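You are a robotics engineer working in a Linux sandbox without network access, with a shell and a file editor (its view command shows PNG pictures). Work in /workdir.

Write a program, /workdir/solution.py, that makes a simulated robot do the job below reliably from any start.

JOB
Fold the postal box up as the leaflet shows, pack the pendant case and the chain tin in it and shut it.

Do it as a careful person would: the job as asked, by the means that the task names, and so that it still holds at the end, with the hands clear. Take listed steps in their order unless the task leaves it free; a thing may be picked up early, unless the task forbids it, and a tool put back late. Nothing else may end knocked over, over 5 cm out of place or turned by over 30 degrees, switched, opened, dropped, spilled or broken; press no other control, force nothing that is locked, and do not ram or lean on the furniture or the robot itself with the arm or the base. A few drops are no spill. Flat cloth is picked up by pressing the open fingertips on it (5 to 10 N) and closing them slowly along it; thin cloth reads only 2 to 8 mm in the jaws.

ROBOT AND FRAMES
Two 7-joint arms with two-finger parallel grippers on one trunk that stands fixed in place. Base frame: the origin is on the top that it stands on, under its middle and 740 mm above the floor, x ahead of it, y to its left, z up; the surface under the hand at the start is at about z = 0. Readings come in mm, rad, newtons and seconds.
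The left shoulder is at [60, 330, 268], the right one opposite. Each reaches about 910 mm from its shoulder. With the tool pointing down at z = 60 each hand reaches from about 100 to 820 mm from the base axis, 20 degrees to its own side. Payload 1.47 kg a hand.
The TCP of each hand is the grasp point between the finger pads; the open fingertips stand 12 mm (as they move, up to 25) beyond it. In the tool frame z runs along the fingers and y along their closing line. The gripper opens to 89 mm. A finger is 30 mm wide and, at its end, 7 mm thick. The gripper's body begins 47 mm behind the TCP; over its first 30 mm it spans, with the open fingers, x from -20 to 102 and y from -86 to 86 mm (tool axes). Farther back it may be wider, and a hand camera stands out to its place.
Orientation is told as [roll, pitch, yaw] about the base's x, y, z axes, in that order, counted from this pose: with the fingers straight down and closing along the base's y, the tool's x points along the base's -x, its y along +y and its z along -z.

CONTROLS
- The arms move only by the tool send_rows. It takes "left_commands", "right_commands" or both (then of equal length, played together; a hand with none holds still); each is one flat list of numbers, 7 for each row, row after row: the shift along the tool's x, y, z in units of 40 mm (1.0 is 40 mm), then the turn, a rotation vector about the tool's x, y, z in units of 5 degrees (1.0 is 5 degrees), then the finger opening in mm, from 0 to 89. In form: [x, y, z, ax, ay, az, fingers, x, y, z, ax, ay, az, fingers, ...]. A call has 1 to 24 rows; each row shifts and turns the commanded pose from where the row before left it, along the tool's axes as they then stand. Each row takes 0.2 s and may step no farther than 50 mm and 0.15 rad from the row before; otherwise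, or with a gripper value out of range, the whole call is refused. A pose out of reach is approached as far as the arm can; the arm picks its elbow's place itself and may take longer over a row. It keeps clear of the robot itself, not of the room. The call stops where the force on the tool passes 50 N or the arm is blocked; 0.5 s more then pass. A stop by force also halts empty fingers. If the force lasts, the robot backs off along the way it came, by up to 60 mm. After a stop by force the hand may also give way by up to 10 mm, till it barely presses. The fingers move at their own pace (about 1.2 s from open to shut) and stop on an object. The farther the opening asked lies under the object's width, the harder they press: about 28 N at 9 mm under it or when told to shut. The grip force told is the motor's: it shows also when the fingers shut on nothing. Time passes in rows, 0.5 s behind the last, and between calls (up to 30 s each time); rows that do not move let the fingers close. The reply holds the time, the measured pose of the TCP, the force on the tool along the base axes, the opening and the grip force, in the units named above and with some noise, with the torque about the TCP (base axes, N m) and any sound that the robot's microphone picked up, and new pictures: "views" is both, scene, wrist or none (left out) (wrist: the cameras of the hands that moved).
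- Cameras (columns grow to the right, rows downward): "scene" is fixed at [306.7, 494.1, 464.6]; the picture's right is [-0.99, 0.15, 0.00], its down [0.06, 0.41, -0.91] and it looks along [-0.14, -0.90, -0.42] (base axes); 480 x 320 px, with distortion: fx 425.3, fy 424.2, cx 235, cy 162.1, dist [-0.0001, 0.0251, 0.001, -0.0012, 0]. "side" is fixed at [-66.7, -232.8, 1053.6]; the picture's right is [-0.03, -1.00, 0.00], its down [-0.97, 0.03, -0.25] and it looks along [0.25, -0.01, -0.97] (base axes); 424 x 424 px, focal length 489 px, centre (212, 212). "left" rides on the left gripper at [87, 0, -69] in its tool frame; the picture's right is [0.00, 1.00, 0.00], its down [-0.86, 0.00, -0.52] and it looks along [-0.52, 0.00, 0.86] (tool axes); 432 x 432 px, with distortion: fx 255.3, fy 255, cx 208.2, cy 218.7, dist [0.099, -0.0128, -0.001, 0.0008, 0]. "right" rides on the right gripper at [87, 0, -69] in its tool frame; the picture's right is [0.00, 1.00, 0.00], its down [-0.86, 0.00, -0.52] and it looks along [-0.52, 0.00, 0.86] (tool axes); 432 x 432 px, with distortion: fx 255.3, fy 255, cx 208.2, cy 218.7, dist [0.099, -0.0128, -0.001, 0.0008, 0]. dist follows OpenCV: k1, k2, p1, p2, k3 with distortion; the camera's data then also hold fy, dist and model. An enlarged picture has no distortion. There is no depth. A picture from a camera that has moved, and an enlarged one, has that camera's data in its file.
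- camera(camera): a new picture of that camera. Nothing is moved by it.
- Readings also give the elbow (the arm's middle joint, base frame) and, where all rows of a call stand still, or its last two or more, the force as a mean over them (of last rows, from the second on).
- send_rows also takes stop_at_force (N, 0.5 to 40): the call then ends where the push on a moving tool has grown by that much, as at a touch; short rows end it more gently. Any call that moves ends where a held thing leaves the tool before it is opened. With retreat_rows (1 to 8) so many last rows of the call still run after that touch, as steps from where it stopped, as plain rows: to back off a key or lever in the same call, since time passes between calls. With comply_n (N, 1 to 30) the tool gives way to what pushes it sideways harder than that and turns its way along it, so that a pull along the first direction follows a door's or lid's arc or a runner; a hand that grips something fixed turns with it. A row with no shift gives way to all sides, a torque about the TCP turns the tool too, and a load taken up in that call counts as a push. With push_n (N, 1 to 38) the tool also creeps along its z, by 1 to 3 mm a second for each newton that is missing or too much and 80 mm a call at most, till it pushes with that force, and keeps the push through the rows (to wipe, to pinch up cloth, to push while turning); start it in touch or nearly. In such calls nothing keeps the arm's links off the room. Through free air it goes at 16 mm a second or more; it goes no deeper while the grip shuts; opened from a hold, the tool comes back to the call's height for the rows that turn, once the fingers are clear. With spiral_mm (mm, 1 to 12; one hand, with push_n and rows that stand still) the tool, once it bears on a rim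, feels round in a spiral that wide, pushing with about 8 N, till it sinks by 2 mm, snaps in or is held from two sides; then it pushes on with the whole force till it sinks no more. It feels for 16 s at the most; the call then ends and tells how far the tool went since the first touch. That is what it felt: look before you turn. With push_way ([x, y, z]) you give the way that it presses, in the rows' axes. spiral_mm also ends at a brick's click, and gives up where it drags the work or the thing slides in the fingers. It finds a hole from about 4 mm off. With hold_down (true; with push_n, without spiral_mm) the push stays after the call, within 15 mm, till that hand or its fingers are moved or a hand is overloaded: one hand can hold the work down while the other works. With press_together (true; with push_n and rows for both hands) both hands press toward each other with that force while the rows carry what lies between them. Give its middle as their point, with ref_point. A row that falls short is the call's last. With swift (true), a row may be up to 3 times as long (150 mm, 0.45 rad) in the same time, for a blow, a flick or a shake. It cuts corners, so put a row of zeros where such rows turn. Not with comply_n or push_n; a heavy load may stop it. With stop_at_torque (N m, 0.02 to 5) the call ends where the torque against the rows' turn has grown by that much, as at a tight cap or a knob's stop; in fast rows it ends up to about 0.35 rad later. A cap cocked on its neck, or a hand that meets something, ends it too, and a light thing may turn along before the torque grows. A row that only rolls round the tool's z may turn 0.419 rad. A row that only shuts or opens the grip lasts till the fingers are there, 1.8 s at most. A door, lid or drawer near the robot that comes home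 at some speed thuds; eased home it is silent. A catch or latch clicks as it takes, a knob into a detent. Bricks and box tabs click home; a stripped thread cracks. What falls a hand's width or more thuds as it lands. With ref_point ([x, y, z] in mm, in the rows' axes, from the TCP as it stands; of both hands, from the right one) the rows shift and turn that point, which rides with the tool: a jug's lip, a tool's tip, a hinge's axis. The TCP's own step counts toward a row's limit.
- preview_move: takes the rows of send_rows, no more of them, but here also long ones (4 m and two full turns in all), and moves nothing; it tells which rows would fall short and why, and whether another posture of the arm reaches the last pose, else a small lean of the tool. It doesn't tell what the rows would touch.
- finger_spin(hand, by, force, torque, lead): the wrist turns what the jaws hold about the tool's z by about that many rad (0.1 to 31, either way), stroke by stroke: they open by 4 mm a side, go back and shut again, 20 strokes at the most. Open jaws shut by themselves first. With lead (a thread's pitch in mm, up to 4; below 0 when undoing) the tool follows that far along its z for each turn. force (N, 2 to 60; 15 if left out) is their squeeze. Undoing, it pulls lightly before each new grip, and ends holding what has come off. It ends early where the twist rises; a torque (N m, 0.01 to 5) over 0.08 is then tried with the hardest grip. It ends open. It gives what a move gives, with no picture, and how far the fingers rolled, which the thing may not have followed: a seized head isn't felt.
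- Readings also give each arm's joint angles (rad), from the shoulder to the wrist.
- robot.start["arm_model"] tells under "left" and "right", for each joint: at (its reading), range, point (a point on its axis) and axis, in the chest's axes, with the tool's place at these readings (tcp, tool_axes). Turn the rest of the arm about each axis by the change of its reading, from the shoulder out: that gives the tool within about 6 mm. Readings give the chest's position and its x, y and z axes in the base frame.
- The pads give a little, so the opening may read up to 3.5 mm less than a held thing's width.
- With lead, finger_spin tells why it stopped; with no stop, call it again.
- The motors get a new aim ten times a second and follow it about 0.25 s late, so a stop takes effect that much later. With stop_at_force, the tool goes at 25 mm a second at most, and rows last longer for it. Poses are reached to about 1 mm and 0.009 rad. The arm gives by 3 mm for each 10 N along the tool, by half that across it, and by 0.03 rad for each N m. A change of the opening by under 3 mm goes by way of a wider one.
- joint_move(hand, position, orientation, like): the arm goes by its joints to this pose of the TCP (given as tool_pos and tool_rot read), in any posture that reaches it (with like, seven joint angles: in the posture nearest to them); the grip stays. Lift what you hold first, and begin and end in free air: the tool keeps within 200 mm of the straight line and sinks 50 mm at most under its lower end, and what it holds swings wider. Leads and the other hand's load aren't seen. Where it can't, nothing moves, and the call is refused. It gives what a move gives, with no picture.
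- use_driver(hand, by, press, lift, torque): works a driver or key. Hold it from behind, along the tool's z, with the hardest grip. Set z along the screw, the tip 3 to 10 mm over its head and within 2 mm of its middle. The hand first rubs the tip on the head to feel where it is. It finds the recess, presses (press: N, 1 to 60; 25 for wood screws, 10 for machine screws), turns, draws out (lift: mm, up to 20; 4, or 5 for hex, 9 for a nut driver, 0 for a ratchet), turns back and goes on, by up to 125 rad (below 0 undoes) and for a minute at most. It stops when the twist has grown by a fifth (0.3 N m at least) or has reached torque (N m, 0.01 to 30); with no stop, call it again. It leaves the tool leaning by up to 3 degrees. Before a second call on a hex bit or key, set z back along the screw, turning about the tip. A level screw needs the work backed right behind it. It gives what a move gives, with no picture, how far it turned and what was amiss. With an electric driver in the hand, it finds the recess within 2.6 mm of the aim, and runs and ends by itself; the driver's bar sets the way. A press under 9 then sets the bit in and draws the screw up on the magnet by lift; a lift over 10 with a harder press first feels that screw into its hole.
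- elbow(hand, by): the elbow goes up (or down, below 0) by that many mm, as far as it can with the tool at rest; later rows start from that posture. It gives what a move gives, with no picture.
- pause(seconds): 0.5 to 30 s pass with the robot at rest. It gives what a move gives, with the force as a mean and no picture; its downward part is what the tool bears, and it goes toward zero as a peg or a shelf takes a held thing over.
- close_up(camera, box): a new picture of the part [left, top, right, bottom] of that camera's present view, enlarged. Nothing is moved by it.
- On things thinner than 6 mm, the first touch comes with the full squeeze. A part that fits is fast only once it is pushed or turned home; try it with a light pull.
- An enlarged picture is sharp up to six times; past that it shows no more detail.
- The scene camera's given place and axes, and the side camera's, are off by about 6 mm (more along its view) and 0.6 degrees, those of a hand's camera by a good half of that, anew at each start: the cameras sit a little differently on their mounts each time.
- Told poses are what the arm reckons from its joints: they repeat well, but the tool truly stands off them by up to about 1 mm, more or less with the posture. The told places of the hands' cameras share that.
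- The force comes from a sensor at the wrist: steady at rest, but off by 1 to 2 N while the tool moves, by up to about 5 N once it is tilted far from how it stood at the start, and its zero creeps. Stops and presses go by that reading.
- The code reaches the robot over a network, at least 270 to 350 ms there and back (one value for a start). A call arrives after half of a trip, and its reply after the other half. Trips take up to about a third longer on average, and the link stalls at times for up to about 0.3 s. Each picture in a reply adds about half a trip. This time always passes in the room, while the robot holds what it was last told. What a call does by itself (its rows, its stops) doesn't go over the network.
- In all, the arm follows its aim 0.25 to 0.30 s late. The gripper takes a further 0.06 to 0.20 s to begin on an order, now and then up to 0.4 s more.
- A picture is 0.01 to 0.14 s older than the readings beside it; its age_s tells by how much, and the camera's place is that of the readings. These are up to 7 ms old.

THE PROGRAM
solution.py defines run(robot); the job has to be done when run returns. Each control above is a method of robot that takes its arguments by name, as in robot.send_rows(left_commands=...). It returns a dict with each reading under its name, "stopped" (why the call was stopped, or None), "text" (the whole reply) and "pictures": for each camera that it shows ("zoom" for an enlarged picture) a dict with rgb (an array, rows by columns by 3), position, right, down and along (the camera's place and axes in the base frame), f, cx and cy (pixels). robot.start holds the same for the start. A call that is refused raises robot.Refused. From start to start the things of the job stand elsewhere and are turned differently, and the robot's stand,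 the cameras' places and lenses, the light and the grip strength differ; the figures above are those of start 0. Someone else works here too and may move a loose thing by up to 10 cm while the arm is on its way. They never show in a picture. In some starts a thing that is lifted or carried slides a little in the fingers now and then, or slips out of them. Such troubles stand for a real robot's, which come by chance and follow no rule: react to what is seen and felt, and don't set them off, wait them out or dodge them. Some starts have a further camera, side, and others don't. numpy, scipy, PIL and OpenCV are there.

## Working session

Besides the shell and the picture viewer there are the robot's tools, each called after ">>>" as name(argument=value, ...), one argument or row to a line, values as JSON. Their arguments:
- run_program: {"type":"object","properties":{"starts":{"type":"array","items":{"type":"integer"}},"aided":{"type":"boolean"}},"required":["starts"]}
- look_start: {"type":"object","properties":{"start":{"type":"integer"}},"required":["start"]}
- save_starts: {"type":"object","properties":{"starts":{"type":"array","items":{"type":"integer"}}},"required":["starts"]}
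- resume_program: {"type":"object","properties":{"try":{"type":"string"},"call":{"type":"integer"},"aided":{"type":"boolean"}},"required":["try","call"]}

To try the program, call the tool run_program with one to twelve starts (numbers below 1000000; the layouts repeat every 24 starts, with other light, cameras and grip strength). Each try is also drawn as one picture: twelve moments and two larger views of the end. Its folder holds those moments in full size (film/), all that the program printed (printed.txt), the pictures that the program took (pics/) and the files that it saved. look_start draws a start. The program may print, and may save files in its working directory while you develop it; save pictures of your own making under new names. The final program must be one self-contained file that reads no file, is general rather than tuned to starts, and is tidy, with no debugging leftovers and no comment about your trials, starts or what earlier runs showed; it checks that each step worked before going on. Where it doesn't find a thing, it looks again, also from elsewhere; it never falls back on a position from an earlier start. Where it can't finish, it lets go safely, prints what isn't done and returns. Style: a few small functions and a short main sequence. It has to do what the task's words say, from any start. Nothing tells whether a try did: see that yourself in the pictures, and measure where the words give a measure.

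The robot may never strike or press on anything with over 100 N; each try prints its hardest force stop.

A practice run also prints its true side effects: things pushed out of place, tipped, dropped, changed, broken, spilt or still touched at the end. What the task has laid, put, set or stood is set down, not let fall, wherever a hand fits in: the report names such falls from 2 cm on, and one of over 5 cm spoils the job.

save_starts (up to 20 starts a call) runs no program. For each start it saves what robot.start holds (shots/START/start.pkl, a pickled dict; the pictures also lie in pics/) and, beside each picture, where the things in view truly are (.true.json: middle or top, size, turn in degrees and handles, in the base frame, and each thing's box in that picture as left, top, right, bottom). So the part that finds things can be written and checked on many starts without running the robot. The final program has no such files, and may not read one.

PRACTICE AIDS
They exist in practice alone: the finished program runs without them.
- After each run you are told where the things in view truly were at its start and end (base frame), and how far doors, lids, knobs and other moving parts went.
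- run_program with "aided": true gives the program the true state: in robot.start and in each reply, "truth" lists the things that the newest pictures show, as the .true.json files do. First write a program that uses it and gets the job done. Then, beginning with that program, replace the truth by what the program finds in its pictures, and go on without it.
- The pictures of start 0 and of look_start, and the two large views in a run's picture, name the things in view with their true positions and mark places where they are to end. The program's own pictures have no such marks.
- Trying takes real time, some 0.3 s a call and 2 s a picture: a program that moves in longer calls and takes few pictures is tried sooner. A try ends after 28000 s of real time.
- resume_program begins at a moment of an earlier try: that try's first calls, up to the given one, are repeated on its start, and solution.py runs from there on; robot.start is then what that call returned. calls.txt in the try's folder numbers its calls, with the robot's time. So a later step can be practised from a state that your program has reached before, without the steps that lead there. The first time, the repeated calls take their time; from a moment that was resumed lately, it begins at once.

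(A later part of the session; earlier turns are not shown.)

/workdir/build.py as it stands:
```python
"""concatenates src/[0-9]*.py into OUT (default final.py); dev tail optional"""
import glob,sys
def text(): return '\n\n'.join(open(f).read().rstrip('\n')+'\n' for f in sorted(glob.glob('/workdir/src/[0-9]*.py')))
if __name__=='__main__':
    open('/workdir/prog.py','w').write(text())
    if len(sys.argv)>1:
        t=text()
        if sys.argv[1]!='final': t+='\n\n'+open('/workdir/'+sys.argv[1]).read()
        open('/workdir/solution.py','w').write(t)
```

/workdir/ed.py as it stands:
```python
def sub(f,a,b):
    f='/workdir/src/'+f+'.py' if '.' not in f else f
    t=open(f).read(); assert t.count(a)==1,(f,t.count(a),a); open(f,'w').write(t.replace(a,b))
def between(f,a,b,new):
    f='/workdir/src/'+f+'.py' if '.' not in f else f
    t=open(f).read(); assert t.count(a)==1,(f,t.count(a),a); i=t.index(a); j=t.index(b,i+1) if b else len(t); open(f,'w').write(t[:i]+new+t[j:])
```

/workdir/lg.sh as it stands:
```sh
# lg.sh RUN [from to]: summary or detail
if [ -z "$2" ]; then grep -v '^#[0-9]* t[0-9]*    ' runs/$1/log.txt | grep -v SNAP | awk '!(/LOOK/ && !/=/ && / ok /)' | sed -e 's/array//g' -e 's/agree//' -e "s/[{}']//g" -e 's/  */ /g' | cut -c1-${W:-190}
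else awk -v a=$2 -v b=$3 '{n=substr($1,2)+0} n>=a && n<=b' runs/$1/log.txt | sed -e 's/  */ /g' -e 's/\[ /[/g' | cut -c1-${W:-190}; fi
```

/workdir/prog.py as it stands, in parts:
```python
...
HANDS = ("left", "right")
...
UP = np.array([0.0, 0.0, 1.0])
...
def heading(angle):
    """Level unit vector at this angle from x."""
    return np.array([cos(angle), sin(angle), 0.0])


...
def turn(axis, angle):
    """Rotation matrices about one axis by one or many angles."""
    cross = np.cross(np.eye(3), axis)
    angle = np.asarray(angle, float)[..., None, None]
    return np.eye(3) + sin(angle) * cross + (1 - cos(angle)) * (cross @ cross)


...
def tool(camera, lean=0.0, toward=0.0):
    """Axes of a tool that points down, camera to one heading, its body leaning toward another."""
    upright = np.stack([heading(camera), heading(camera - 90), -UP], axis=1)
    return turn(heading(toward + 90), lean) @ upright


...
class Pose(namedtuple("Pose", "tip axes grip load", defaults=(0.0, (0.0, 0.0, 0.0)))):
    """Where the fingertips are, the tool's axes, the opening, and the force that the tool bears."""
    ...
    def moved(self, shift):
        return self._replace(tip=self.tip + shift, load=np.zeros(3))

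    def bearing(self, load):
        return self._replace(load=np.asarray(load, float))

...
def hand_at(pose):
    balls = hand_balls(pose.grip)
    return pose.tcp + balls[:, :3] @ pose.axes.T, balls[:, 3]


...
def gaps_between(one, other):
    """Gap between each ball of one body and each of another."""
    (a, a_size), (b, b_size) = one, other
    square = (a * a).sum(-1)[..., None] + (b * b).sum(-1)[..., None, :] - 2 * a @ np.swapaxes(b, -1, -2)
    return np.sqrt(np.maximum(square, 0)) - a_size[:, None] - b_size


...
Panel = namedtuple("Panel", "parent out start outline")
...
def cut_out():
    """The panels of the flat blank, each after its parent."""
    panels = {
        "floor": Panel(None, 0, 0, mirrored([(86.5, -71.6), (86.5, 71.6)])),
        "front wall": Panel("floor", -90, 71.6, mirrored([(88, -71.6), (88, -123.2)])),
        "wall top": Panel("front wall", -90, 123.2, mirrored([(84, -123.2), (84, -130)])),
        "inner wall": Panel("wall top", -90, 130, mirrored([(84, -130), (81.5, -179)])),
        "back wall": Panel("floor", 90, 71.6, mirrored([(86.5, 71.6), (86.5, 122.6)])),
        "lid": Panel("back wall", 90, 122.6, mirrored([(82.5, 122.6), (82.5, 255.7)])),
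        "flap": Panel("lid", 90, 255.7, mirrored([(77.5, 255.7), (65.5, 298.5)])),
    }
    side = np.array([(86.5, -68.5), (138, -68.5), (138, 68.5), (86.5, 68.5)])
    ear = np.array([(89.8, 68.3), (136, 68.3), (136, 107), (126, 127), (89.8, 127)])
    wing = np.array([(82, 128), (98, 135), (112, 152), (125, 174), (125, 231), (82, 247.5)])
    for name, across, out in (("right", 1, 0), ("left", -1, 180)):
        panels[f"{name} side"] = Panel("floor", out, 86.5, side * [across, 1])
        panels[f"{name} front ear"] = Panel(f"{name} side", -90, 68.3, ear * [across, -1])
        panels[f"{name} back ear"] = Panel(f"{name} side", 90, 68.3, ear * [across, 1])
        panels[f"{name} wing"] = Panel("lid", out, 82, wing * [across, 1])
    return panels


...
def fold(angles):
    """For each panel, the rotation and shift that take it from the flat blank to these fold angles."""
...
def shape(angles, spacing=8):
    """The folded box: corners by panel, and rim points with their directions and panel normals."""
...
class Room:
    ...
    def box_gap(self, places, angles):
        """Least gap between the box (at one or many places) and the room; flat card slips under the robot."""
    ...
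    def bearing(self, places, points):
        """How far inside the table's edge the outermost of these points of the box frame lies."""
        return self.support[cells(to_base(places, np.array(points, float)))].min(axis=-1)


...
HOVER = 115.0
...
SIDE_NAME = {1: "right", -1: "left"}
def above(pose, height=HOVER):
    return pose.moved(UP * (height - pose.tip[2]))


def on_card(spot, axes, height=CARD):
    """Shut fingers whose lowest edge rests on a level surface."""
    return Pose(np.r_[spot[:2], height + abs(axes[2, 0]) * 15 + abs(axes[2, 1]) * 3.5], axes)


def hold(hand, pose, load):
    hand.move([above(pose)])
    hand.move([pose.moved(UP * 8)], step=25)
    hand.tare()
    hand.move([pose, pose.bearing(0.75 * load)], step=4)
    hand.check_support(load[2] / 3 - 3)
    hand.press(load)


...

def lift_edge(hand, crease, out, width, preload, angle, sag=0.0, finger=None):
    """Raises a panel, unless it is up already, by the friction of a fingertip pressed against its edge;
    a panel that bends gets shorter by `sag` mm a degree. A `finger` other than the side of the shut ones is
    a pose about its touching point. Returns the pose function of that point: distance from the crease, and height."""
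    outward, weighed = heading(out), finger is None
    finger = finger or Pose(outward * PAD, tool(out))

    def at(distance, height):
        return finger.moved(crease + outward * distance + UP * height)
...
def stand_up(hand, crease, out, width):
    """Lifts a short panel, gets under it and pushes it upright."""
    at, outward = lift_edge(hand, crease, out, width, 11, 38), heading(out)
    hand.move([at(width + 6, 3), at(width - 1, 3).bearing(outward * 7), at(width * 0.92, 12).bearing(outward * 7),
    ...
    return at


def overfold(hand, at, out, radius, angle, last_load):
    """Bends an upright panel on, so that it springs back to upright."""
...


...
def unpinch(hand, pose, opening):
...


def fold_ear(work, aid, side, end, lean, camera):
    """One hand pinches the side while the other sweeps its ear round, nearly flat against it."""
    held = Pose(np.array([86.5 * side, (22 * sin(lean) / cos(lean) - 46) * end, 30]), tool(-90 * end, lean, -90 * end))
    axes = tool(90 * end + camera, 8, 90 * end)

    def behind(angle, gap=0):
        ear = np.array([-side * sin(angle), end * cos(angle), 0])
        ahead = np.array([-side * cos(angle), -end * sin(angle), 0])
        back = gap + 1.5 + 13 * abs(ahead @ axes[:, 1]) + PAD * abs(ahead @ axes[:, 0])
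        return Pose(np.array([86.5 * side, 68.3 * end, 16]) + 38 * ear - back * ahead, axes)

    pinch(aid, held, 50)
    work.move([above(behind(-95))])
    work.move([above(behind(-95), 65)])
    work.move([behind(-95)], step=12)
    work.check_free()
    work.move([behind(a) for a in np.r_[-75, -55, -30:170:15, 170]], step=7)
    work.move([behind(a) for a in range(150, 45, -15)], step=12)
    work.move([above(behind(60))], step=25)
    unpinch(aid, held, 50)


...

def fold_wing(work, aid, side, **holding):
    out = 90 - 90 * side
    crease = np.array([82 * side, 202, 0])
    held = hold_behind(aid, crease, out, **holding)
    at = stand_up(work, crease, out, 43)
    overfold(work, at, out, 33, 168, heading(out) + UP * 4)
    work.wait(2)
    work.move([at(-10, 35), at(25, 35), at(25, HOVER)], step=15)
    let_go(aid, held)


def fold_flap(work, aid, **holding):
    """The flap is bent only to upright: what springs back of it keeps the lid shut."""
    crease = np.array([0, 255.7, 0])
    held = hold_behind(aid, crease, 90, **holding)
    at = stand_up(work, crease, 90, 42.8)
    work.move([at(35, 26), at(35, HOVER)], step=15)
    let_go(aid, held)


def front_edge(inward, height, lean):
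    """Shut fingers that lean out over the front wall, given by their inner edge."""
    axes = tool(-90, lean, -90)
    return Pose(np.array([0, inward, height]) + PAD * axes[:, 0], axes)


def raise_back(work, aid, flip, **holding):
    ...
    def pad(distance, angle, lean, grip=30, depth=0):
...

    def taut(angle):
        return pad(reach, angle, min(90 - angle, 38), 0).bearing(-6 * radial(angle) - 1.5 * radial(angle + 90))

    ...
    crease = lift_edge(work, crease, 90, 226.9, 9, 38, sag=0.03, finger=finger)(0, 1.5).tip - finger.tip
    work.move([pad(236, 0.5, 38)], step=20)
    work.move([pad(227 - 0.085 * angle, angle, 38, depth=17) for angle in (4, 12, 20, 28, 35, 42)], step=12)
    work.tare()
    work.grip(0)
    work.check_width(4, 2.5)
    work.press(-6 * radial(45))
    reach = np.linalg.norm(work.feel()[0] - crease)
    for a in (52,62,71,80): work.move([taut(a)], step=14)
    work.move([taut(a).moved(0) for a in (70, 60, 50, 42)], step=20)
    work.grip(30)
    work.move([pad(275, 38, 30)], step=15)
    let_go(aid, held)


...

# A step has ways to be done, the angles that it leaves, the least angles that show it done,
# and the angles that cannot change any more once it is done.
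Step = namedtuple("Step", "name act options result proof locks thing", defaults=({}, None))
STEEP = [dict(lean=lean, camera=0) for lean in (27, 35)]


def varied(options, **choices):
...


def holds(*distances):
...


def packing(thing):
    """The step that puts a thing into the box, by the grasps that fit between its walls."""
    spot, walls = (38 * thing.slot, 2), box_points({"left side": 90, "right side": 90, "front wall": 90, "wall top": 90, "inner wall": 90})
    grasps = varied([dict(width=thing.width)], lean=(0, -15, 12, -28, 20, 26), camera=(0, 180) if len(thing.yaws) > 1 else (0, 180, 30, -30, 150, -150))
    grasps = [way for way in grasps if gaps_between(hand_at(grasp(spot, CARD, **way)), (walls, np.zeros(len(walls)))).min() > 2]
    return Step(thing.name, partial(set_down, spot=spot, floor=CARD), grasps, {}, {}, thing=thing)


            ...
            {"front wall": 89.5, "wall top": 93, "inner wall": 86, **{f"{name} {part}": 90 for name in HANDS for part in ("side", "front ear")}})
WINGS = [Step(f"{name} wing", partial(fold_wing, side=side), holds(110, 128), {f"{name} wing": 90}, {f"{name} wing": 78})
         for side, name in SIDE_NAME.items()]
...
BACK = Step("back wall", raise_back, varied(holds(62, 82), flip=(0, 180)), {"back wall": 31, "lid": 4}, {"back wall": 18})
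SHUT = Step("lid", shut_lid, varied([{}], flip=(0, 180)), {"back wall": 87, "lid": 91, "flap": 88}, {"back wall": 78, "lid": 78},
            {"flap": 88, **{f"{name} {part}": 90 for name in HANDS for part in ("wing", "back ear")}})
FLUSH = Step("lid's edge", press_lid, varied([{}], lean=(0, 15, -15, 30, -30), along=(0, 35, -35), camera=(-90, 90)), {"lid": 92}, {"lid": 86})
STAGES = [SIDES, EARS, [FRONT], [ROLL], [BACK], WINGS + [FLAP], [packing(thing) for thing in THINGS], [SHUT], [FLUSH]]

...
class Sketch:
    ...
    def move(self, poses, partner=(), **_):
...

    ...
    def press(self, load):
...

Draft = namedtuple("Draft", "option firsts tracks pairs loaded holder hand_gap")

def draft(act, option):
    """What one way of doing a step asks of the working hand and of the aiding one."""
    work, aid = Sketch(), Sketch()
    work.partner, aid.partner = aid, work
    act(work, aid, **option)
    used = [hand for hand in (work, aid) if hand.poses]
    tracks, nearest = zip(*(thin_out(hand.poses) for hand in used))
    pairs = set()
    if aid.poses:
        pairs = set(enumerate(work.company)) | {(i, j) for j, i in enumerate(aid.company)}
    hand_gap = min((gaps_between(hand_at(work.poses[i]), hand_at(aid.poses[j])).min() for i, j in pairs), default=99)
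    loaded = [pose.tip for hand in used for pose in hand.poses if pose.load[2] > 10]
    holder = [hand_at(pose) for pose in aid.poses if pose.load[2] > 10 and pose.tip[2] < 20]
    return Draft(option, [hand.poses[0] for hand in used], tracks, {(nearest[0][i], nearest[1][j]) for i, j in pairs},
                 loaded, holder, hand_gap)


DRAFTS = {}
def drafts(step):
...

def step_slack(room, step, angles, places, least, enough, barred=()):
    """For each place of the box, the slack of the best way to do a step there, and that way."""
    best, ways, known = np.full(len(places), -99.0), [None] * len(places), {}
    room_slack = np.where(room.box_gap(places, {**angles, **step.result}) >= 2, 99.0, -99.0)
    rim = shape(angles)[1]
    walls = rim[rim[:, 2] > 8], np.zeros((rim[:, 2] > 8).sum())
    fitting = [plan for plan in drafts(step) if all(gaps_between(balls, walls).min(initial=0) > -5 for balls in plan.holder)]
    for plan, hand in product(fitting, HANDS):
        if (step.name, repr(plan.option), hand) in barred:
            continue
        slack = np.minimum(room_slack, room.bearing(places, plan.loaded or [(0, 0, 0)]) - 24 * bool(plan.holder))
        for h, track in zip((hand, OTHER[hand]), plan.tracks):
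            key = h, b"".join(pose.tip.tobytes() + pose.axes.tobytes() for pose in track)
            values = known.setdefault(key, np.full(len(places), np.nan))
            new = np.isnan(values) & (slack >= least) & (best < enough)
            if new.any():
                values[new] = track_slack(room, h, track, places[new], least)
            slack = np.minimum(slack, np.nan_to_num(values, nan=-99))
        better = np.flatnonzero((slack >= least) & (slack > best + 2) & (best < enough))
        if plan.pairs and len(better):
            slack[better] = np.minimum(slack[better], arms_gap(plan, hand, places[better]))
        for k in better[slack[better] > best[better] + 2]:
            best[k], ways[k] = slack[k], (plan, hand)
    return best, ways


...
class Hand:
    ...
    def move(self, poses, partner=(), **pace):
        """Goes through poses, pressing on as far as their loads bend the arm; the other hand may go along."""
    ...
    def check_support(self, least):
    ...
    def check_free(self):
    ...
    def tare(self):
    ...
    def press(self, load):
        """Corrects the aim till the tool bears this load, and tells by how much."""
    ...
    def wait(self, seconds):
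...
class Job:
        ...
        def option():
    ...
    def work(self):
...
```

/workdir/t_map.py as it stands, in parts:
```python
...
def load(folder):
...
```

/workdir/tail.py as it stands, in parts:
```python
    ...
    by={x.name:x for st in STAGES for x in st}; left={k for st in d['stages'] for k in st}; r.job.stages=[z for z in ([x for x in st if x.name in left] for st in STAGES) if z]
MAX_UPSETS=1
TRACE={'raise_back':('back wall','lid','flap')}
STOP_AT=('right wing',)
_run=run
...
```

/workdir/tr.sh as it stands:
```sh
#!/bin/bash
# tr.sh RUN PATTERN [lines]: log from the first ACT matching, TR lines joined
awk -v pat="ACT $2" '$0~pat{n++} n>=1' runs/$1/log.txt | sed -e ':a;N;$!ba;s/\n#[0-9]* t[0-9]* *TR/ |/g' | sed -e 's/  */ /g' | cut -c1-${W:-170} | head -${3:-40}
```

```bash
cd /workdir; cat > e1.py <<'E'
from ed import *
f='5_steps'
between(f,"def hold(hand","def lift_edge(",'''def hold(hand, pose, load, way=None):
    """Comes to a pose from above, or by the given way, and presses there."""
    hand.move(way[:1] if way else [above(pose)])
    hand.move((way or []) + [pose.moved(UP * 8)], step=12 if way else 25)
    hand.tare()
    hand.move([pose, pose.bearing(0.75 * load)], step=4)
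    hand.check_support(load[2] / 3 - 3)
    hand.press(load)


def let_go(hand, pose):
    hand.move([pose.moved(UP), pose.moved(UP * 12)], step=8)
    hand.move([pose.moved(UP * 12 - pose.axes[:, 2] * 100)])


def behind(crease, out, distance, lean, toward, camera):
    """A fingertip on the card in line with a fold; the headings count from the one away from the fold."""
    return on_card(crease - heading(out) * distance, tool(out + 180 + camera, lean, out + 180 + toward))


def hold_behind(hand, crease, out, **holding):
    pose = behind(crease, out, **holding)
    hold(hand, pose, UP * 32 - heading(out) * 4)
    return pose


def hold_lid(hand, crease, out, **holding):
    """Eases the raised lid down onto the table, as the empty box rocks back with it, and holds it there.
    Returns the way that lets it up again."""
    pose, pivot = behind(crease, out, **holding), np.array([0, 71.6, 0])
    arc = [Pose(pivot + turn(heading(0), angle) @ (pose.tip + UP * 3 - pivot), turn(heading(0), angle / 2) @ pose.axes) for angle in (10, 22, 34, 46)]
    arc.append(arc[-1].moved(-60 * arc[-1].axes[:, 2]))
    hold(hand, pose, UP * 32 - heading(out) * 4, arc[::-1])
    return [pose.moved(UP), pose.moved(UP * 6)] + arc


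''')
sub(f,"def behind(angle, gap=0):","def pushing(angle):")
sub(f,"back = gap + 1.5 + 13","back = 1.5 + 13")
between(f,"    work.move([above(behind(-95))])","    unpinch(aid, held, 50)",'''    work.move([above(pushing(-95))])
    work.move([above(pushing(-95), 65)])
    work.move([pushing(-95)], step=12)
    work.check_free()
    work.move([pushing(a) for a in np.r_[-75, -55, -30:170:15, 170]], step=7)
    work.move([pushing(a) for a in range(150, 45, -15)], step=12)
    work.move([above(pushing(60))], step=25)
''')
between(f,"def fold_wing(","def front_edge(",'''def fold_wing(work, aid, side, **holding):
    out = 90 - 90 * side
    crease = np.array([82 * side, 202, 0])
    way_up = hold_lid(aid, crease, out, **holding)
    at = stand_up(work, crease, out, 43)
    overfold(work, at, out, 33, 168, heading(out) + UP * 4)
    work.wait(2)
    work.move([at(-10, 35), at(25, 35), at(25, HOVER)], step=15)
    aid.move(way_up, step=9)


def fold_flap(work, aid, **holding):
    """The flap is bent only to upright: what springs back of it keeps the lid shut."""
    crease = np.array([0, 255.7, 0])
    way_up = hold_lid(aid, crease, 90, **holding)
    at = stand_up(work, crease, 90, 42.8)
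    work.move([at(35, 26), at(35, HOVER)], step=15)
    aid.move(way_up, step=9)


''')
sub(f,"    for a in (52,62,71,80): work.move([taut(a)], step=14)\n","    work.move([taut(a) for a in range(50, 87, 6)], step=14)\n")
sub(f,"return pad(reach, angle, min(90 - angle, 38), 0)","return pad(reach - (angle - 45) / 25, angle, min(90 - angle, 38), 0)")
sub(f,"for a in (70, 60, 50, 42)], step=20)","for a in (76, 66, 56, 47)], step=20)")
sub(f,"work.move([pad(275, 38, 30)], step=15)","work.move([pad(275, 43, 35)], step=15)")
between(f,"# A step has ways","STEEP =",'''# A step has ways to be done, the angles that it leaves, the least angles that show it done,
# the angles that cannot change any more once it is done, and those that the box passes through meanwhile.
Step = namedtuple("Step", "name act options result proof locks passing thing", defaults=({}, {}, None))
RAISED, ROCKED, UPRIGHT = {"back wall": 36, "lid": 8}, {"floor": 42, "back wall": 42, "lid": 0}, {"back wall": 87}
''')
sub(f,'"wall top": 90, "inner wall": 90})\n','"wall top": 90, "inner wall": 90, **RAISED})\n')
between(f,"WINGS = [Step(","SHUT = Step",'''BACK = Step("back wall", raise_back, varied(holds(62, 82), flip=(0, 180)), RAISED, {"back wall": 18}, passing=UPRIGHT)
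WINGS = [Step(f"{name} wing", partial(fold_wing, side=side), holds(110, 128), {f"{name} wing": 90}, {f"{name} wing": 78}, passing=ROCKED)
         for side, name in SIDE_NAME.items()]
FLAP = Step("flap", fold_flap, holds(80, 100), {"flap": 45}, {"flap": 28}, passing=ROCKED)
''')
sub(f,'for part in ("wing", "back ear")}})','for part in ("wing", "back ear")}}, UPRIGHT)')
sub(f,"[BACK], WINGS + [FLAP], ","[BACK], WINGS, [FLAP], ")
sub('2_box','"floor": Panel(None, 0, 0,','"floor": Panel(None, -90, -71.6,')
between('6_plan',"    room_slack = np.where(","    walls = rim[",'''    room_slack = np.where(np.minimum(*(room.box_gap(places, {**angles, **state}) for state in (step.result, step.passing or step.result))) >= 2, 99.0, -99.0)
    rim = shape({**angles, **step.passing})[1]
''')
sub('tail.py',"TRACE={'raise_back':('back wall','lid','flap')}\nSTOP_AT=('right wing',)","TRACE={}\nSTOP_AT=()")
sub('tail.py',"MAX_UPSETS=1","MAX_UPSETS=2")
E
python3 e1.py; python3 build.py tail.py; python3 - <<'E'
from prog import *
print(shape(ROCKED)[0][0].round(), shape(ROCKED)[0][5].round())
A={"left side": 90, "right side": 90, "front wall": 90, "wall top": 90, "inner wall": 90,**{f"{a} {b} ear":88 for a in HANDS for b in("front","back")}}
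for st,extra in ((BACK,{}),(WINGS[0],RAISED),(WINGS[0],{**RAISED,"left wing":90}),(FLAP,{**RAISED,"left wing":90,"right wing":90})):
    rim=shape({**A,**extra,**st.passing})[1]; walls = rim[rim[:, 2] > 8], np.zeros((rim[:, 2] > 8).sum())
    fit=[p for p in drafts(st) if all(gaps_between(b, walls).min(initial=0) > -5 for b in p.holder)]
    print(st.name,len(st.options),len(drafts(st)),len(fit),sorted({(p.option['lean'],p.option['toward'],p.option['distance']) for p in fit}))
print([len(s.options) for s in STAGES[-3]])
E
```

```text
[[ 86. -35.  97.]
 [ 86.  72.   2.]
 [-86.  72.   1.]
 [-86. -35.  97.]] [[ 82. 123.   1.]
 [ 82. 256.   1.]
 [-83. 256.   1.]
 [-82. 123.   1.]]
back wall 196 196 136 [(0, 0, 62), (0, 0, 82), (20, 0, 62), (20, 0, 82), (22, -45, 62), (22, -45, 82), (22, 45, 62), (22, 45, 82), (25, -85, 62), (25, -85, 82), (25, 85, 62), (25, 85, 82), (32, 0, 62), (32, 0, 82)]
right wing 98 66 66 [(20, 0, 110), (20, 0, 128), (22, -45, 110), (22, -45, 128), (22, 45, 110), (22, 45, 128), (25, -85, 128), (25, 85, 128), (32, 0, 110), (32, 0, 128)]
right wing 98 66 44 [(20, 0, 110), (20, 0, 128), (22, -45, 110), (22, -45, 128), (22, 45, 110), (22, 45, 128), (25, -85, 128), (25, 85, 128), (32, 0, 110), (32, 0, 128)]
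flap 98 80 74 [(0, 0, 100), (20, 0, 80), (20, 0, 100), (22, -45, 80), (22, -45, 100), (22, 45, 80), (22, 45, 100), (25, -85, 80), (25, -85, 100), (25, 85, 80), (25, 85, 100), (32, 0, 80), (32, 0, 100)]
[10, 22]
```

```bash
cd /workdir; cat > e1.py <<'E'
from ed import *
f='6_plan'
sub(f,'"option firsts tracks pairs loaded holder hand_gap"','"option firsts tracks pairs loaded entry holder hand_gap"')
between(f,"    holder = [hand_at(pose)","\n\nDRAFTS",'''    holder = [hand_at(pose) for pose in aid.poses if pose.load[2] > 10 and pose.tip[2] < 20]
    entry = [hand_at(pose) for pose in aid.poses[:3] if holder]
    return Draft(option, [hand.poses[0] for hand in used], tracks, {(nearest[0][i], nearest[1][j]) for i, j in pairs},
                 loaded, entry, holder, hand_gap)
''')
sub(f,"def step_slack(",'''def clear_of_walls(hands, angles):
    rim = shape(angles)[1]
    walls = rim[rim[:, 2] > 8]
    return all(gaps_between(balls, (walls, np.zeros(len(walls)))).min(initial=0) > -5 for balls in hands)


def step_slack(''')
between(f,"    room_slack = np.where(","    for plan, hand in product(fitting",'''    during, after = {**angles, **step.passing}, {**angles, **step.result}
    room_slack = np.where(room.box_gap(places, after) >= 2, 99.0, -99.0)
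    if step.passing:
        room_slack[room.box_gap(places, during) < 2] = -99
    fitting = [plan for plan in drafts(step) if clear_of_walls(plan.entry, angles) and clear_of_walls(plan.holder, during)]
''')
E
python3 e1.py; python3 build.py tail.py; python3 - <<'E'
from prog import *
import time
A={"left side": 90, "right side": 90, "front wall": 90, "wall top": 90, "inner wall": 90,**{f"{a} {b} ear":88 for a in HANDS for b in("front","back")}}
for st,extra in ((BACK,{}),(WINGS[0],RAISED),(WINGS[0],{**RAISED,"left wing":90}),(FLAP,{**RAISED,"left wing":90,"right wing":90})):
    drafts(st);t=time.time()
    fit=[p for p in drafts(st) if clear_of_walls(p.entry,{**A,**extra}) and clear_of_walls(p.holder,{**A,**extra,**st.passing})]
    print(st.name,len(st.options),len(drafts(st)),len(fit),round(time.time()-t,2))
E
grep -n "SNAP" runs/043_start8/log.txt; tail -5 runs/043_start8/calls.txt; wc -l runs/043_start8/calls.txt
```

```text
back wall 196 196 136 0.25
right wing 98 66 66 0.1
right wing 98 66 44 0.09
flap 98 80 74 0.12
1:#245 t490 SNAP ['back wall']
14:#258 t518 SNAP ['back wall']
71:#291 t603 SNAP ['right wing', 'left wing', 'flap']
367 608.0 s joint_move
368 609.3 s joint_move
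369 609.6 s camera
370 610.0 s camera
371 610.4 s camera
371 runs/043_start8/calls.txt
```

```bash
cd /workdir; cat > e1.py <<'E'
from ed import *
f='6_plan'
between(f,"def clear_of_walls(","def step_slack(",'''def walls(angles):
    """The raised part of the box's rim, as balls without size."""
    rim = shape(angles)[1]
    return rim[rim[:, 2] > 8], np.zeros((rim[:, 2] > 8).sum())


def fitting(step, angles):
    """The drafts of a step whose holding hand has room between the walls."""
    before, during = walls(angles), walls({**angles, **step.passing})
    return [plan for plan in drafts(step) if all(gaps_between(balls, rim).min(initial=0) > -5
                                                 for hands, rim in ((plan.entry, before), (plan.holder, during)) for balls in hands)]


''')
between(f,"    during, after = {**angles","        if (step.name, repr(plan.option), hand)",'''    room_slack = np.where(room.box_gap(places, {**angles, **step.result}) >= 2, 99.0, -99.0)
    if step.passing:
        room_slack[room.box_gap(places, {**angles, **step.passing}) < 2] = -99
    for plan, hand in product(fitting(step, angles), HANDS):
''')
sub('5_steps','spot, walls = (38','spot, rim = (38')
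sub('5_steps','(walls, np.zeros(len(walls)))','(rim, np.zeros(len(rim)))')
sub('tail.py',"TRACE={}\n","TRACE={'shut_lid':('back wall','lid','flap')}\n")
E
python3 e1.py; python3 build.py tail.py; export OMP_NUM_THREADS=1 OPENBLAS_NUM_THREADS=1; (python3 dry2.py 2 13 20 21 12 7 > o2.txt 2>&1 &)
```

```text
(no output)
```

>>> resume_program(
  try="038_start8",
  call=245,
  aided=true,
)

```text
start 8: the program ran to its end; ended at 1021 s after 339 calls; force stops 0; side effects: none; picture: runs/044_start8/film.png
truly, at the start (base frame, mm): postal box middle [193.0, 130.0, 2.0], turned -55.0 degrees; pendant case middle [284.0, -104.0, 19.0], turned -64.0 degrees; postal box inside top [194.0, 131.0, 3.0], turned -55.0 degrees; chain tin middle [200.0, -145.0, 18.0], turned -64.0 degrees; postal box leaflet middle [580.0, 154.0, 133.0], turned -85.0 degrees; postal box lid flap middle [420.0, 288.0, 2.0], turned to 0.0 degrees (shut 90.0, open 0.0); postal box right lid wing middle [408.0, 157.0, 2.0], turned to 0.0 degrees (shut 90.0, open 0.0); postal box lid middle [348.0, 238.0, 2.0], turned to 0.0 degrees (shut 90.0, open 0.0); order board middle [242.0, -124.0, 5.0], turned -64.0 degrees; postal box left lid wing middle [293.0, 323.0, 2.0], turned to 0.0 degrees (shut 90.0, open 0.0); postal box back wall middle [273.0, 186.0, 2.0], turned to -0.0 degrees (shut 90.0, open 0.0); postal box right back ear middle [336.0, 94.0, 2.0], turned to 0.0 degrees (shut 90.0, open 0.0); postal box right side middle [256.0, 38.0, 2.0], turned to -0.0 degrees (shut 90.0, open 0.0); postal box right front ear middle [176.0, -17.0, 2.0], turned to -0.0 degrees (shut 90.0, open 0.0); postal box left back ear middle [208.0, 278.0, 2.0], turned to 0.0 degrees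 (shut 90.0, open 0.0)
truly, at the end (base frame, mm): postal box middle [278.0, 408.0, 2.0], turned -170.0 degrees; postal box inside top [278.0, 407.0, 3.0], turned -170.0 degrees; postal box wall top middle [267.0, 476.0, 53.0], turned to 89.5 degrees (shut 90.0, open 0.0); postal box lid middle [279.0, 401.0, 52.0], turned to 92.9 degrees (shut 90.0, open 0.0); postal box lid flap middle [268.0, 468.0, 30.0], turned to 86.8 degrees (shut 90.0, open 0.0); postal box inner wall middle [267.0, 472.0, 27.0], turned to 89.7 degrees (shut 90.0, open 0.0); postal box front wall middle [266.0, 479.0, 27.0], turned to 89.4 degrees (shut 90.0, open 0.0); postal box left lid wing middle [358.0, 418.0, 33.0], turned to 94.9 degrees (shut 90.0, open 0.0); postal box left side middle [363.0, 423.0, 27.0], turned to 89.9 degrees (shut 90.0, open 0.0); postal box right lid wing middle [199.0, 391.0, 33.0], turned to 95.2 degrees (shut 90.0, open 0.0); postal box right side middle [193.0, 394.0, 27.0], turned to 89.9 degrees (shut 90.0, open 0.0); order board middle [242.0, -124.0, 5.0], turned -64.0 degrees; postal box back wall middle [290.0, 337.0, 27.0], turned to 87.6 degrees (shut 90.0, open 0.0); postal box right back ear middle [232.0, 331.0, 27.0], turned to 89.5 degrees (shut 90.0, open 0.0)
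truly, parts that move: postal box lid flap turns from 90 (shut) to 0 (open) degrees: 0 at the start, -3.9 to 103.7 on the way, 86.8 at the end; postal box right lid wing turns from 90 (shut) to 0 (open) degrees: 0 at the start, 0 to 169.7 on the way, 95.2 at the end; postal box lid turns from 90 (shut) to 0 (open) degrees: 0 at the start, 0 to 92.9 on the way, 92.9 at the end; postal box left lid wing turns from 90 (shut) to 0 (open) degrees: 0 at the start, 0 to 169 on the way, 94.9 at the end; postal box back wall turns from 90 (shut) to 0 (open) degrees: -0 at the start, -0.2 to 90.5 on the way, 87.6 at the end; postal box right back ear turns from 90 (shut) to 0 (open) degrees: 0 at the start, 0 to 90 on the way, 89.5 at the end; postal box right side turns from 90 (shut) to 0 (open) degrees: -0 at the start, -0 to 90 on the way, 89.9 at the end; postal box right front ear turns from 90 (shut) to 0 (open) degrees: -0 at the start, -0 to 89.6 on the way, 89.6 at the end
```

```bash
cd /workdir; W=170 ./lg.sh 044_start8; cat o2.txt
```

```text
#249 t507 ACT slide left pose: ([-86.5, 0. , 30. ]), places: ([ 54.9, -38.2, 13.9])
#263 t528 ACT raise_back right lean: 32, toward: 0, distance: 62, camera: 0, flip: 180
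#288 t571 LOOK 2 ok [236.9 405.4 197.4] err [-0.6 -0.4 -0. ] 202 6 bw=31/30 lid=9/10
#294 t582 ACT fold_wing side: 1 right lean: 22, toward: 45, distance: 128, camera: 45
#314 t623 LOOK 2 ok [236.8 399.7 198.5] err [1.1 4.9 1.1] 72 14 rw=10/96
#320 t630 LOOK 2 ok [235.7 403.6 197.7] err [1. 1. 0.2] 165 8 rw=100/96
#325 t647 ACT slide left pose: ([-86.5, 0. , 30. ]), places: ([-53.3, 19.6, 338.2])
#337 t667 ACT slide left pose: ([ 0. , -68.2, 28. ]), places: ([-100.4, -28.5, 322.2])
#352 t692 ACT fold_wing side: -1 right lean: 25, toward: -85, distance: 128, camera: 0
#371 t732 LOOK 2 ok [399.2 423. 857.1] err [-0.6 -0.2 -0.1] 103 5 lw=96/96
#376 t745 LOOK 2 FAIL [399.2 423. 857.1] err [nan nan nan] 
#382 t757 LOOK 2 FAIL [399.2 423. 857.1] err [nan nan nan] 
#390 t774 ACT fold_flap right lean: 20, toward: 0, distance: 100, camera: 0
#407 t804 LOOK 2 FAIL [399.8 424.1 857. ] err [nan nan nan] flap=0/44
#414 t816 LOOK 2 ok [398.7 423.1 857.1] err [-0.1 -0. -0. ] 70 3 flap=45/44
#421 t828 SPOT (chain tin, ([ 196., -144., 0.]), [200.0, -145.0, 18.0], -64.0) last None
#425 t832 SPOT (chain tin, ([ 200., -144., 0.]), [200.0, -145.0, 18.0], -64.0) last [ 200. -144. 0.]
#427 t836 ACT pick_up left width: 49, floor: np.float64(9.0), lean: 12, camera: 0
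#438 t852 ACT set_down spot: (-38, 2), floor: 3.0 left width: 49, lean: 12, camera: -30
#451 t870 SPOT (pendant case, ([ 284., -104., 24.]), [284.0, -104.0, 19.0], -64.0) last [ 284. -104. 24.]
#451 t870 ACT pick_up left width: 54, floor: np.float64(9.0), lean: 0, camera: 0
#461 t886 ACT set_down spot: (38, 2), floor: 3.0 left width: 54, lean: 0, camera: 0
#472 t906 ACT slide left pose: ([ 0. , -68.2, 28. ]), places: ([73.4, 97.2, 52.8])
#486 t931 ACT shut_lid right flip: 180
#509 t1001 LOOK 2 ok [279.3 409. 909.1] err [-1.1 -0.4 -0.5] 254 0 bw=88/88 lid=89/93 flap=88/87
#513 t1008 ACT press_lid left lean: 0, along: 0, camera: -90
#520 t1017 LOOK 2 ok [279.3 409.2 909.5] err [-1.4 -0.6 -0.2] 82 0 lid=92/93
#524 t1020 END [ 278. 408.4 -170.3] wall top: 89.5, lid: 92.9, flap: 86.8, inner wall: 89.7, front wall: 89.4, left wing: 94.9, left side: 89.9, right wing: 95.2, right s
2: cpu 45 sim 98 calls 55 Dr Dr
   og.py", line 1165, in fitting
       return [plan for plan in drafts(step) if all(gaps_between(balls, rim).min(initial=0) > -5
                                ~~~~~~^^^^^^
     File "/workdir/prog.py", line 1124, in drafts
       DRAFTS[key] = [d for d in (draft(step.act, option) for option in step.options) if d.hand_gap > 8]
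                                 ^^^^^^^^^^^^^^^^^^^^^^^^^^^^^^^^^^^^^^^^^^^^^^^^^^^^
     File "/workdir/prog.py", line 1124, in <genexpr>
                                  ~~~~~^^^^^^^^^^^^^^^^^^
     File "/workdir/prog.py", line 1104, in draft
       act(work, aid, **option)
       ~~~^^^^^^^^^^^^^^^^^^^^^
     File "/workdir/prog.py", line 780, in raise_front
       held = hold_behind(aid, crease, -90, 107.6, lean, 0, camera)
   TypeError: hold_behind() takes 3 positional arguments but 7 were given
   
13: cpu 49 sim 196 calls 106 Dr Dr Dr
   og.py", line 1165, in fitting
       return [plan for plan in drafts(step) if all(gaps_between(balls, rim).min(initial=0) > -5
                                ~~~~~~^^^^^^
     File "/workdir/prog.py", line 1124, in drafts
       DRAFTS[key] = [d for d in (draft(step.act, option) for option in step.options) if d.hand_gap > 8]
                                 ^^^^^^^^^^^^^^^^^^^^^^^^^^^^^^^^^^^^^^^^^^^^^^^^^^^^
     File "/workdir/prog.py", line 1124, in <genexpr>
                                  ~~~~~^^^^^^^^^^^^^^^^^^
     File "/workdir/prog.py", line 1104, in draft
       act(work, aid, **option)
       ~~~^^^^^^^^^^^^^^^^^^^^^
     File "/workdir/prog.py", line 780, in raise_front
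       held = hold_behind(aid, crease, -90, 107.6, lean, 0, camera)
   TypeError: hold_behind() takes 3 positional arguments but 7 were given
   
20: cpu 34 sim 276 calls 160 Dr Dr Dr Dr Dr Sl
   og.py", line 1165, in fitting
       return [plan for plan in drafts(step) if all(gaps_between(balls, rim).min(initial=0) > -5
                                ~~~~~~^^^^^^
     File "/workdir/prog.py", line 1124, in drafts
       DRAFTS[key] = [d for d in (draft(step.act, option) for option in step.options) if d.hand_gap > 8]
                                 ^^^^^^^^^^^^^^^^^^^^^^^^^^^^^^^^^^^^^^^^^^^^^^^^^^^^
     File "/workdir/prog.py", line 1124, in <genexpr>
                                  ~~~~~^^^^^^^^^^^^^^^^^^
     File "/workdir/prog.py", line 1104, in draft
       act(work, aid, **option)
       ~~~^^^^^^^^^^^^^^^^^^^^^
     File "/workdir/prog.py", line 780, in raise_front
       held = hold_behind(aid, crease, -90, 107.6, lean, 0, camera)
   TypeError: hold_behind() takes 3 positional arguments but 7 were given
   
21: cpu 173 sim 349 calls 186 Nr Dr Dr Dr Dr Sr Sl
   og.py", line 1165, in fitting
       return [plan for plan in drafts(step) if all(gaps_between(balls, rim).min(initial=0) > -5
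                                ~~~~~~^^^^^^
     File "/workdir/prog.py", line 1124, in drafts
       DRAFTS[key] = [d for d in (draft(step.act, option) for option in step.options) if d.hand_gap > 8]
                                 ^^^^^^^^^^^^^^^^^^^^^^^^^^^^^^^^^^^^^^^^^^^^^^^^^^^^
     File "/workdir/prog.py", line 1124, in <genexpr>
                                  ~~~~~^^^^^^^^^^^^^^^^^^
     File "/workdir/prog.py", line 1104, in draft
       act(work, aid, **option)
       ~~~^^^^^^^^^^^^^^^^^^^^^
     File "/workdir/prog.py", line 780, in raise_front
       held = hold_behind(aid, crease, -90, 107.6, lean, 0, camera)
   TypeError: hold_behind() takes 3 positional arguments but 7 were given
   
12: cpu 93 sim 310 calls 162 Nl Dr Dr Sr
   og.py", line 1165, in fitting
       return [plan for plan in drafts(step) if all(gaps_between(balls, rim).min(initial=0) > -5
                                ~~~~~~^^^^^^
     File "/workdir/prog.py", line 1124, in drafts
       DRAFTS[key] = [d for d in (draft(step.act, option) for option in step.options) if d.hand_gap > 8]
                                 ^^^^^^^^^^^^^^^^^^^^^^^^^^^^^^^^^^^^^^^^^^^^^^^^^^^^
     File "/workdir/prog.py", line 1124, in <genexpr>
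                                  ~~~~~^^^^^^^^^^^^^^^^^^
     File "/workdir/prog.py", line 1104, in draft
       act(work, aid, **option)
       ~~~^^^^^^^^^^^^^^^^^^^^^
     File "/workdir/prog.py", line 780, in raise_front
       held = hold_behind(aid, crease, -90, 107.6, lean, 0, camera)
   TypeError: hold_behind() takes 3 positional arguments but 7 were given
   
7: cpu 23 sim 263 calls 131 Sr
   og.py", line 1165, in fitting
       return [plan for plan in drafts(step) if all(gaps_between(balls, rim).min(initial=0) > -5
                                ~~~~~~^^^^^^
     File "/workdir/prog.py", line 1124, in drafts
       DRAFTS[key] = [d for d in (draft(step.act, option) for option in step.options) if d.hand_gap > 8]
                                 ^^^^^^^^^^^^^^^^^^^^^^^^^^^^^^^^^^^^^^^^^^^^^^^^^^^^
     File "/workdir/prog.py", line 1124, in <genexpr>
                                  ~~~~~^^^^^^^^^^^^^^^^^^
     File "/workdir/prog.py", line 1104, in draft
       act(work, aid, **option)
       ~~~^^^^^^^^^^^^^^^^^^^^^
     File "/workdir/prog.py", line 780, in raise_front
       held = hold_behind(aid, crease, -90, 107.6, lean, 0, camera)
   TypeError: hold_behind() takes 3 positional arguments but 7 were given
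   
```

```bash
cd /workdir
sed -i 's/107.6, lean, 0, camera)/distance=107.6, lean=lean, toward=0, camera=camera)/' src/5_steps.py; grep -n "hold_behind(" src/5_steps.py; python3 build.py tail.py; export OMP_NUM_THREADS=1 OPENBLAS_NUM_THREADS=1; (python3 dry2.py 2 13 20 21 12 7 > o2.txt 2>&1 &) ; ./tr.sh 044_start8 raise_back 19 | tail -n +8 | sed -e 's/se l \[[^]]*\] F/F/';  ./tr.sh 044_start8 shut_lid 22 | tail -n +6
```

```text
39:def hold_behind(hand, crease, out, **holding):
115:    held = hold_behind(aid, crease, out, **holding)
171:    held = hold_behind(aid, crease, -90, distance=107.6, lean=lean, toward=0, camera=camera)
198:    held = hold_behind(aid, np.array([0, -71.6, 0]), -90, distance=107.6, lean=lean, toward=0, camera=camera)
270:    held = hold_behind(aid, crease, 90, **holding)
#270 t539 F[-1.3 -4. 31.6] g0.0 e13 r [ 1. 292.6 4.5] F[2.2 1.8 8.2] g30.1 e4 
#271 t541 F[-1.3 -4. 31.7] g0.0 e13 r [ 0.1 284. 4.6] F[-1.9 7.1 3.1] g31.3 e5 
#272 t542 F[-1.4 -4. 31.8] g0.0 e13 r [ 0.2 283.7 4.5] F[0.3 9.5 3.3] g31.6 e6 
#273 t545 F[-1. -4. 31.8] g0.0 e13 r [ 1.5 230.3 142. ] F[-0.5 -0. 0.1] g30.1 e1 
#274 t547 F[-1.3 -4. 31.9] g0.0 e13 r [ 0.8 289.8 130.8] F[-0.1 -0.4 0.5] g30.1 e1 
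#275 t549 F[-1.2 -3.7 32. ] g0.0 e13 r [ 0. 294.4 13.4] F[ 0. -0.6 0.4] g30.1 e1 
#276 t553 F[-1.1 -3.4 32.2] g0.0 e13 r [ 0.6 215. 146.6] F[-0.4 0.4 0. ] g30.1 e1 
#277 t555 F[-1. -3.7 32.3] g0.0 e13 r [ 0.4 215.7 146.7] F[-0.5 1.1 0. ] g2.8 e1 
#278 t556 F[-1.2 -3.3 32.3] g0.0 e13 r [ 0.1 216. 148. ] F[ 2.5 -0.9 -2.1] g2.8 e3 
#279 t557 F[-1.2 -3.1 32.5] g0.0 e13 r [ -0.3 217.2 148.5] F[-0.5 -3.3 -3.3] g2.8 e3 
#280 t561 F[-1.7 -2.4 32.6] g0.0 e13 r [ -0.1 85.5 208.5] F[-0.4 0.3 -8.5] g3.1 e3 
#281 t564 F[-1.4 -2.7 32.7] g0.0 e13 r [ -0.1 213.1 155.1] F[-2.3 1.5 1.9] g2.8 e2 
#491 t944 se l [ 0.7 -56.7 61.7] F[-1.1 -1.5 21.7] g0.0 e9 r [ 0.1 323.9 214.9] F[-0.4 -0.3 0.7] g78.7 e0 | bw=24 lid=7 flap=44
#492 t949 se l [ 0.7 -56.7 61.7] F[-1.3 -1.7 21.6] g0.0 e9 r [ -0.2 255.5 45.1] F[-0.1 -1. 0.6] g79.7 e1 | bw=27 lid=9 flap=44
#493 t956 se l [ 0.7 -57. 61.6] F[-0.9 -2.3 20.7] g0.0 e9 r [ -0. 70.2 115.9] F[-0.1 0.1 0.4] g79.7 e1 | bw=90 lid=22 flap=44
#494 t960 se l [ 0.7 -56.6 61.6] F[-1.2 -1.5 21.2] g0.0 e9 r [ 0.5 41.8 86.3] F[-0.4 0.4 1.7] g79.7 e1 | bw=90 lid=47 flap=44
#495 t965 se l [ 0.6 -132.8 115.8] F[-0.8 -0.4 -0.2] g0.0 e1 | bw=90 lid=47 flap=44
#496 t969 se r [ 0.4 41.6 55.9] F[-0.4 -0.8 2.4] g80.0 e1 | bw=90 lid=65 flap=44
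#497 t972 se l [ -0.3 -97.5 101.1] F[-0.5 -0.8 -0.4] g0.0 e1 | bw=90 lid=65 flap=44
#498 t976 se l [ 0.2 -81.7 74.8] F[-1.1 -2.9 0.8] g0.0 e1 | bw=87 lid=70 flap=71
#499 t980 se l [ 0.2 -69.3 69.7] F[-0.9 -4. 0.9] g0.0 e1 r [ 0.5 42.4 54.9] F[-0.1 2.2 -1. ] g80.3 e2 | bw=85 lid=73 flap=100
#500 t982 se l [ 0.1 -70.7 62.8] F[-0.9 -3.7 0.1] g0.0 e1 r [ 0.3 39.4 53.8] F[-1.4 0.6 2.8] g80.0 e1 | bw=86 lid=75 flap=104
#501 t985 se l [ 0.5 -73.5 62.8] F[-0.8 -4.1 -0.2] g0.0 e1 r [ 0.4 37.9 51. ] F[-0.5 3.2 5.1] g80.9 e3 | bw=86 lid=79 flap=96
#502 t987 se l [ 0.5 -77.1 63.7] F[-0.7 -0.7 -0.2] g0.0 e18 r [ 0.9 38.8 46.9] F[-1.4 -1. 1.4] g80.0 e1 STOP stopped in row 3 (right hand): the held thing left the tool; 
#503 t990 se l [ 0.6 -94.8 66.2] F[-0.9 -0.7 -0.2] g0.0 e1 r [ 0.9 38.8 47. ] F[-0.4 -1. 0.8] g79.7 e1 | bw=87 lid=83 flap=93
#504 t993 se l [ -0.2 -125.4 111.4] F[-1. -0.6 -0.1] g0.0 e1 | bw=87 lid=83 flap=93
#505 t996 se r [ 1.3 36.5 40.3] F[-0.6 -0.2 1.3] g79.7 e0 q3=-0.3 | bw=88 lid=93 flap=87
#506 t1001 se r [ 0.3 58.9 119.2] F[-0.6 -0.1 0.4] g79.7 e1 q3=-0.3 | bw=88 lid=93 flap=87
#509 t1001 LOOK 2 ok [279.3 409. 909.1] err [-1.1 -0.4 -0.5] agree 254 0 bw=88/88 lid=89/93 flap=88/87
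```

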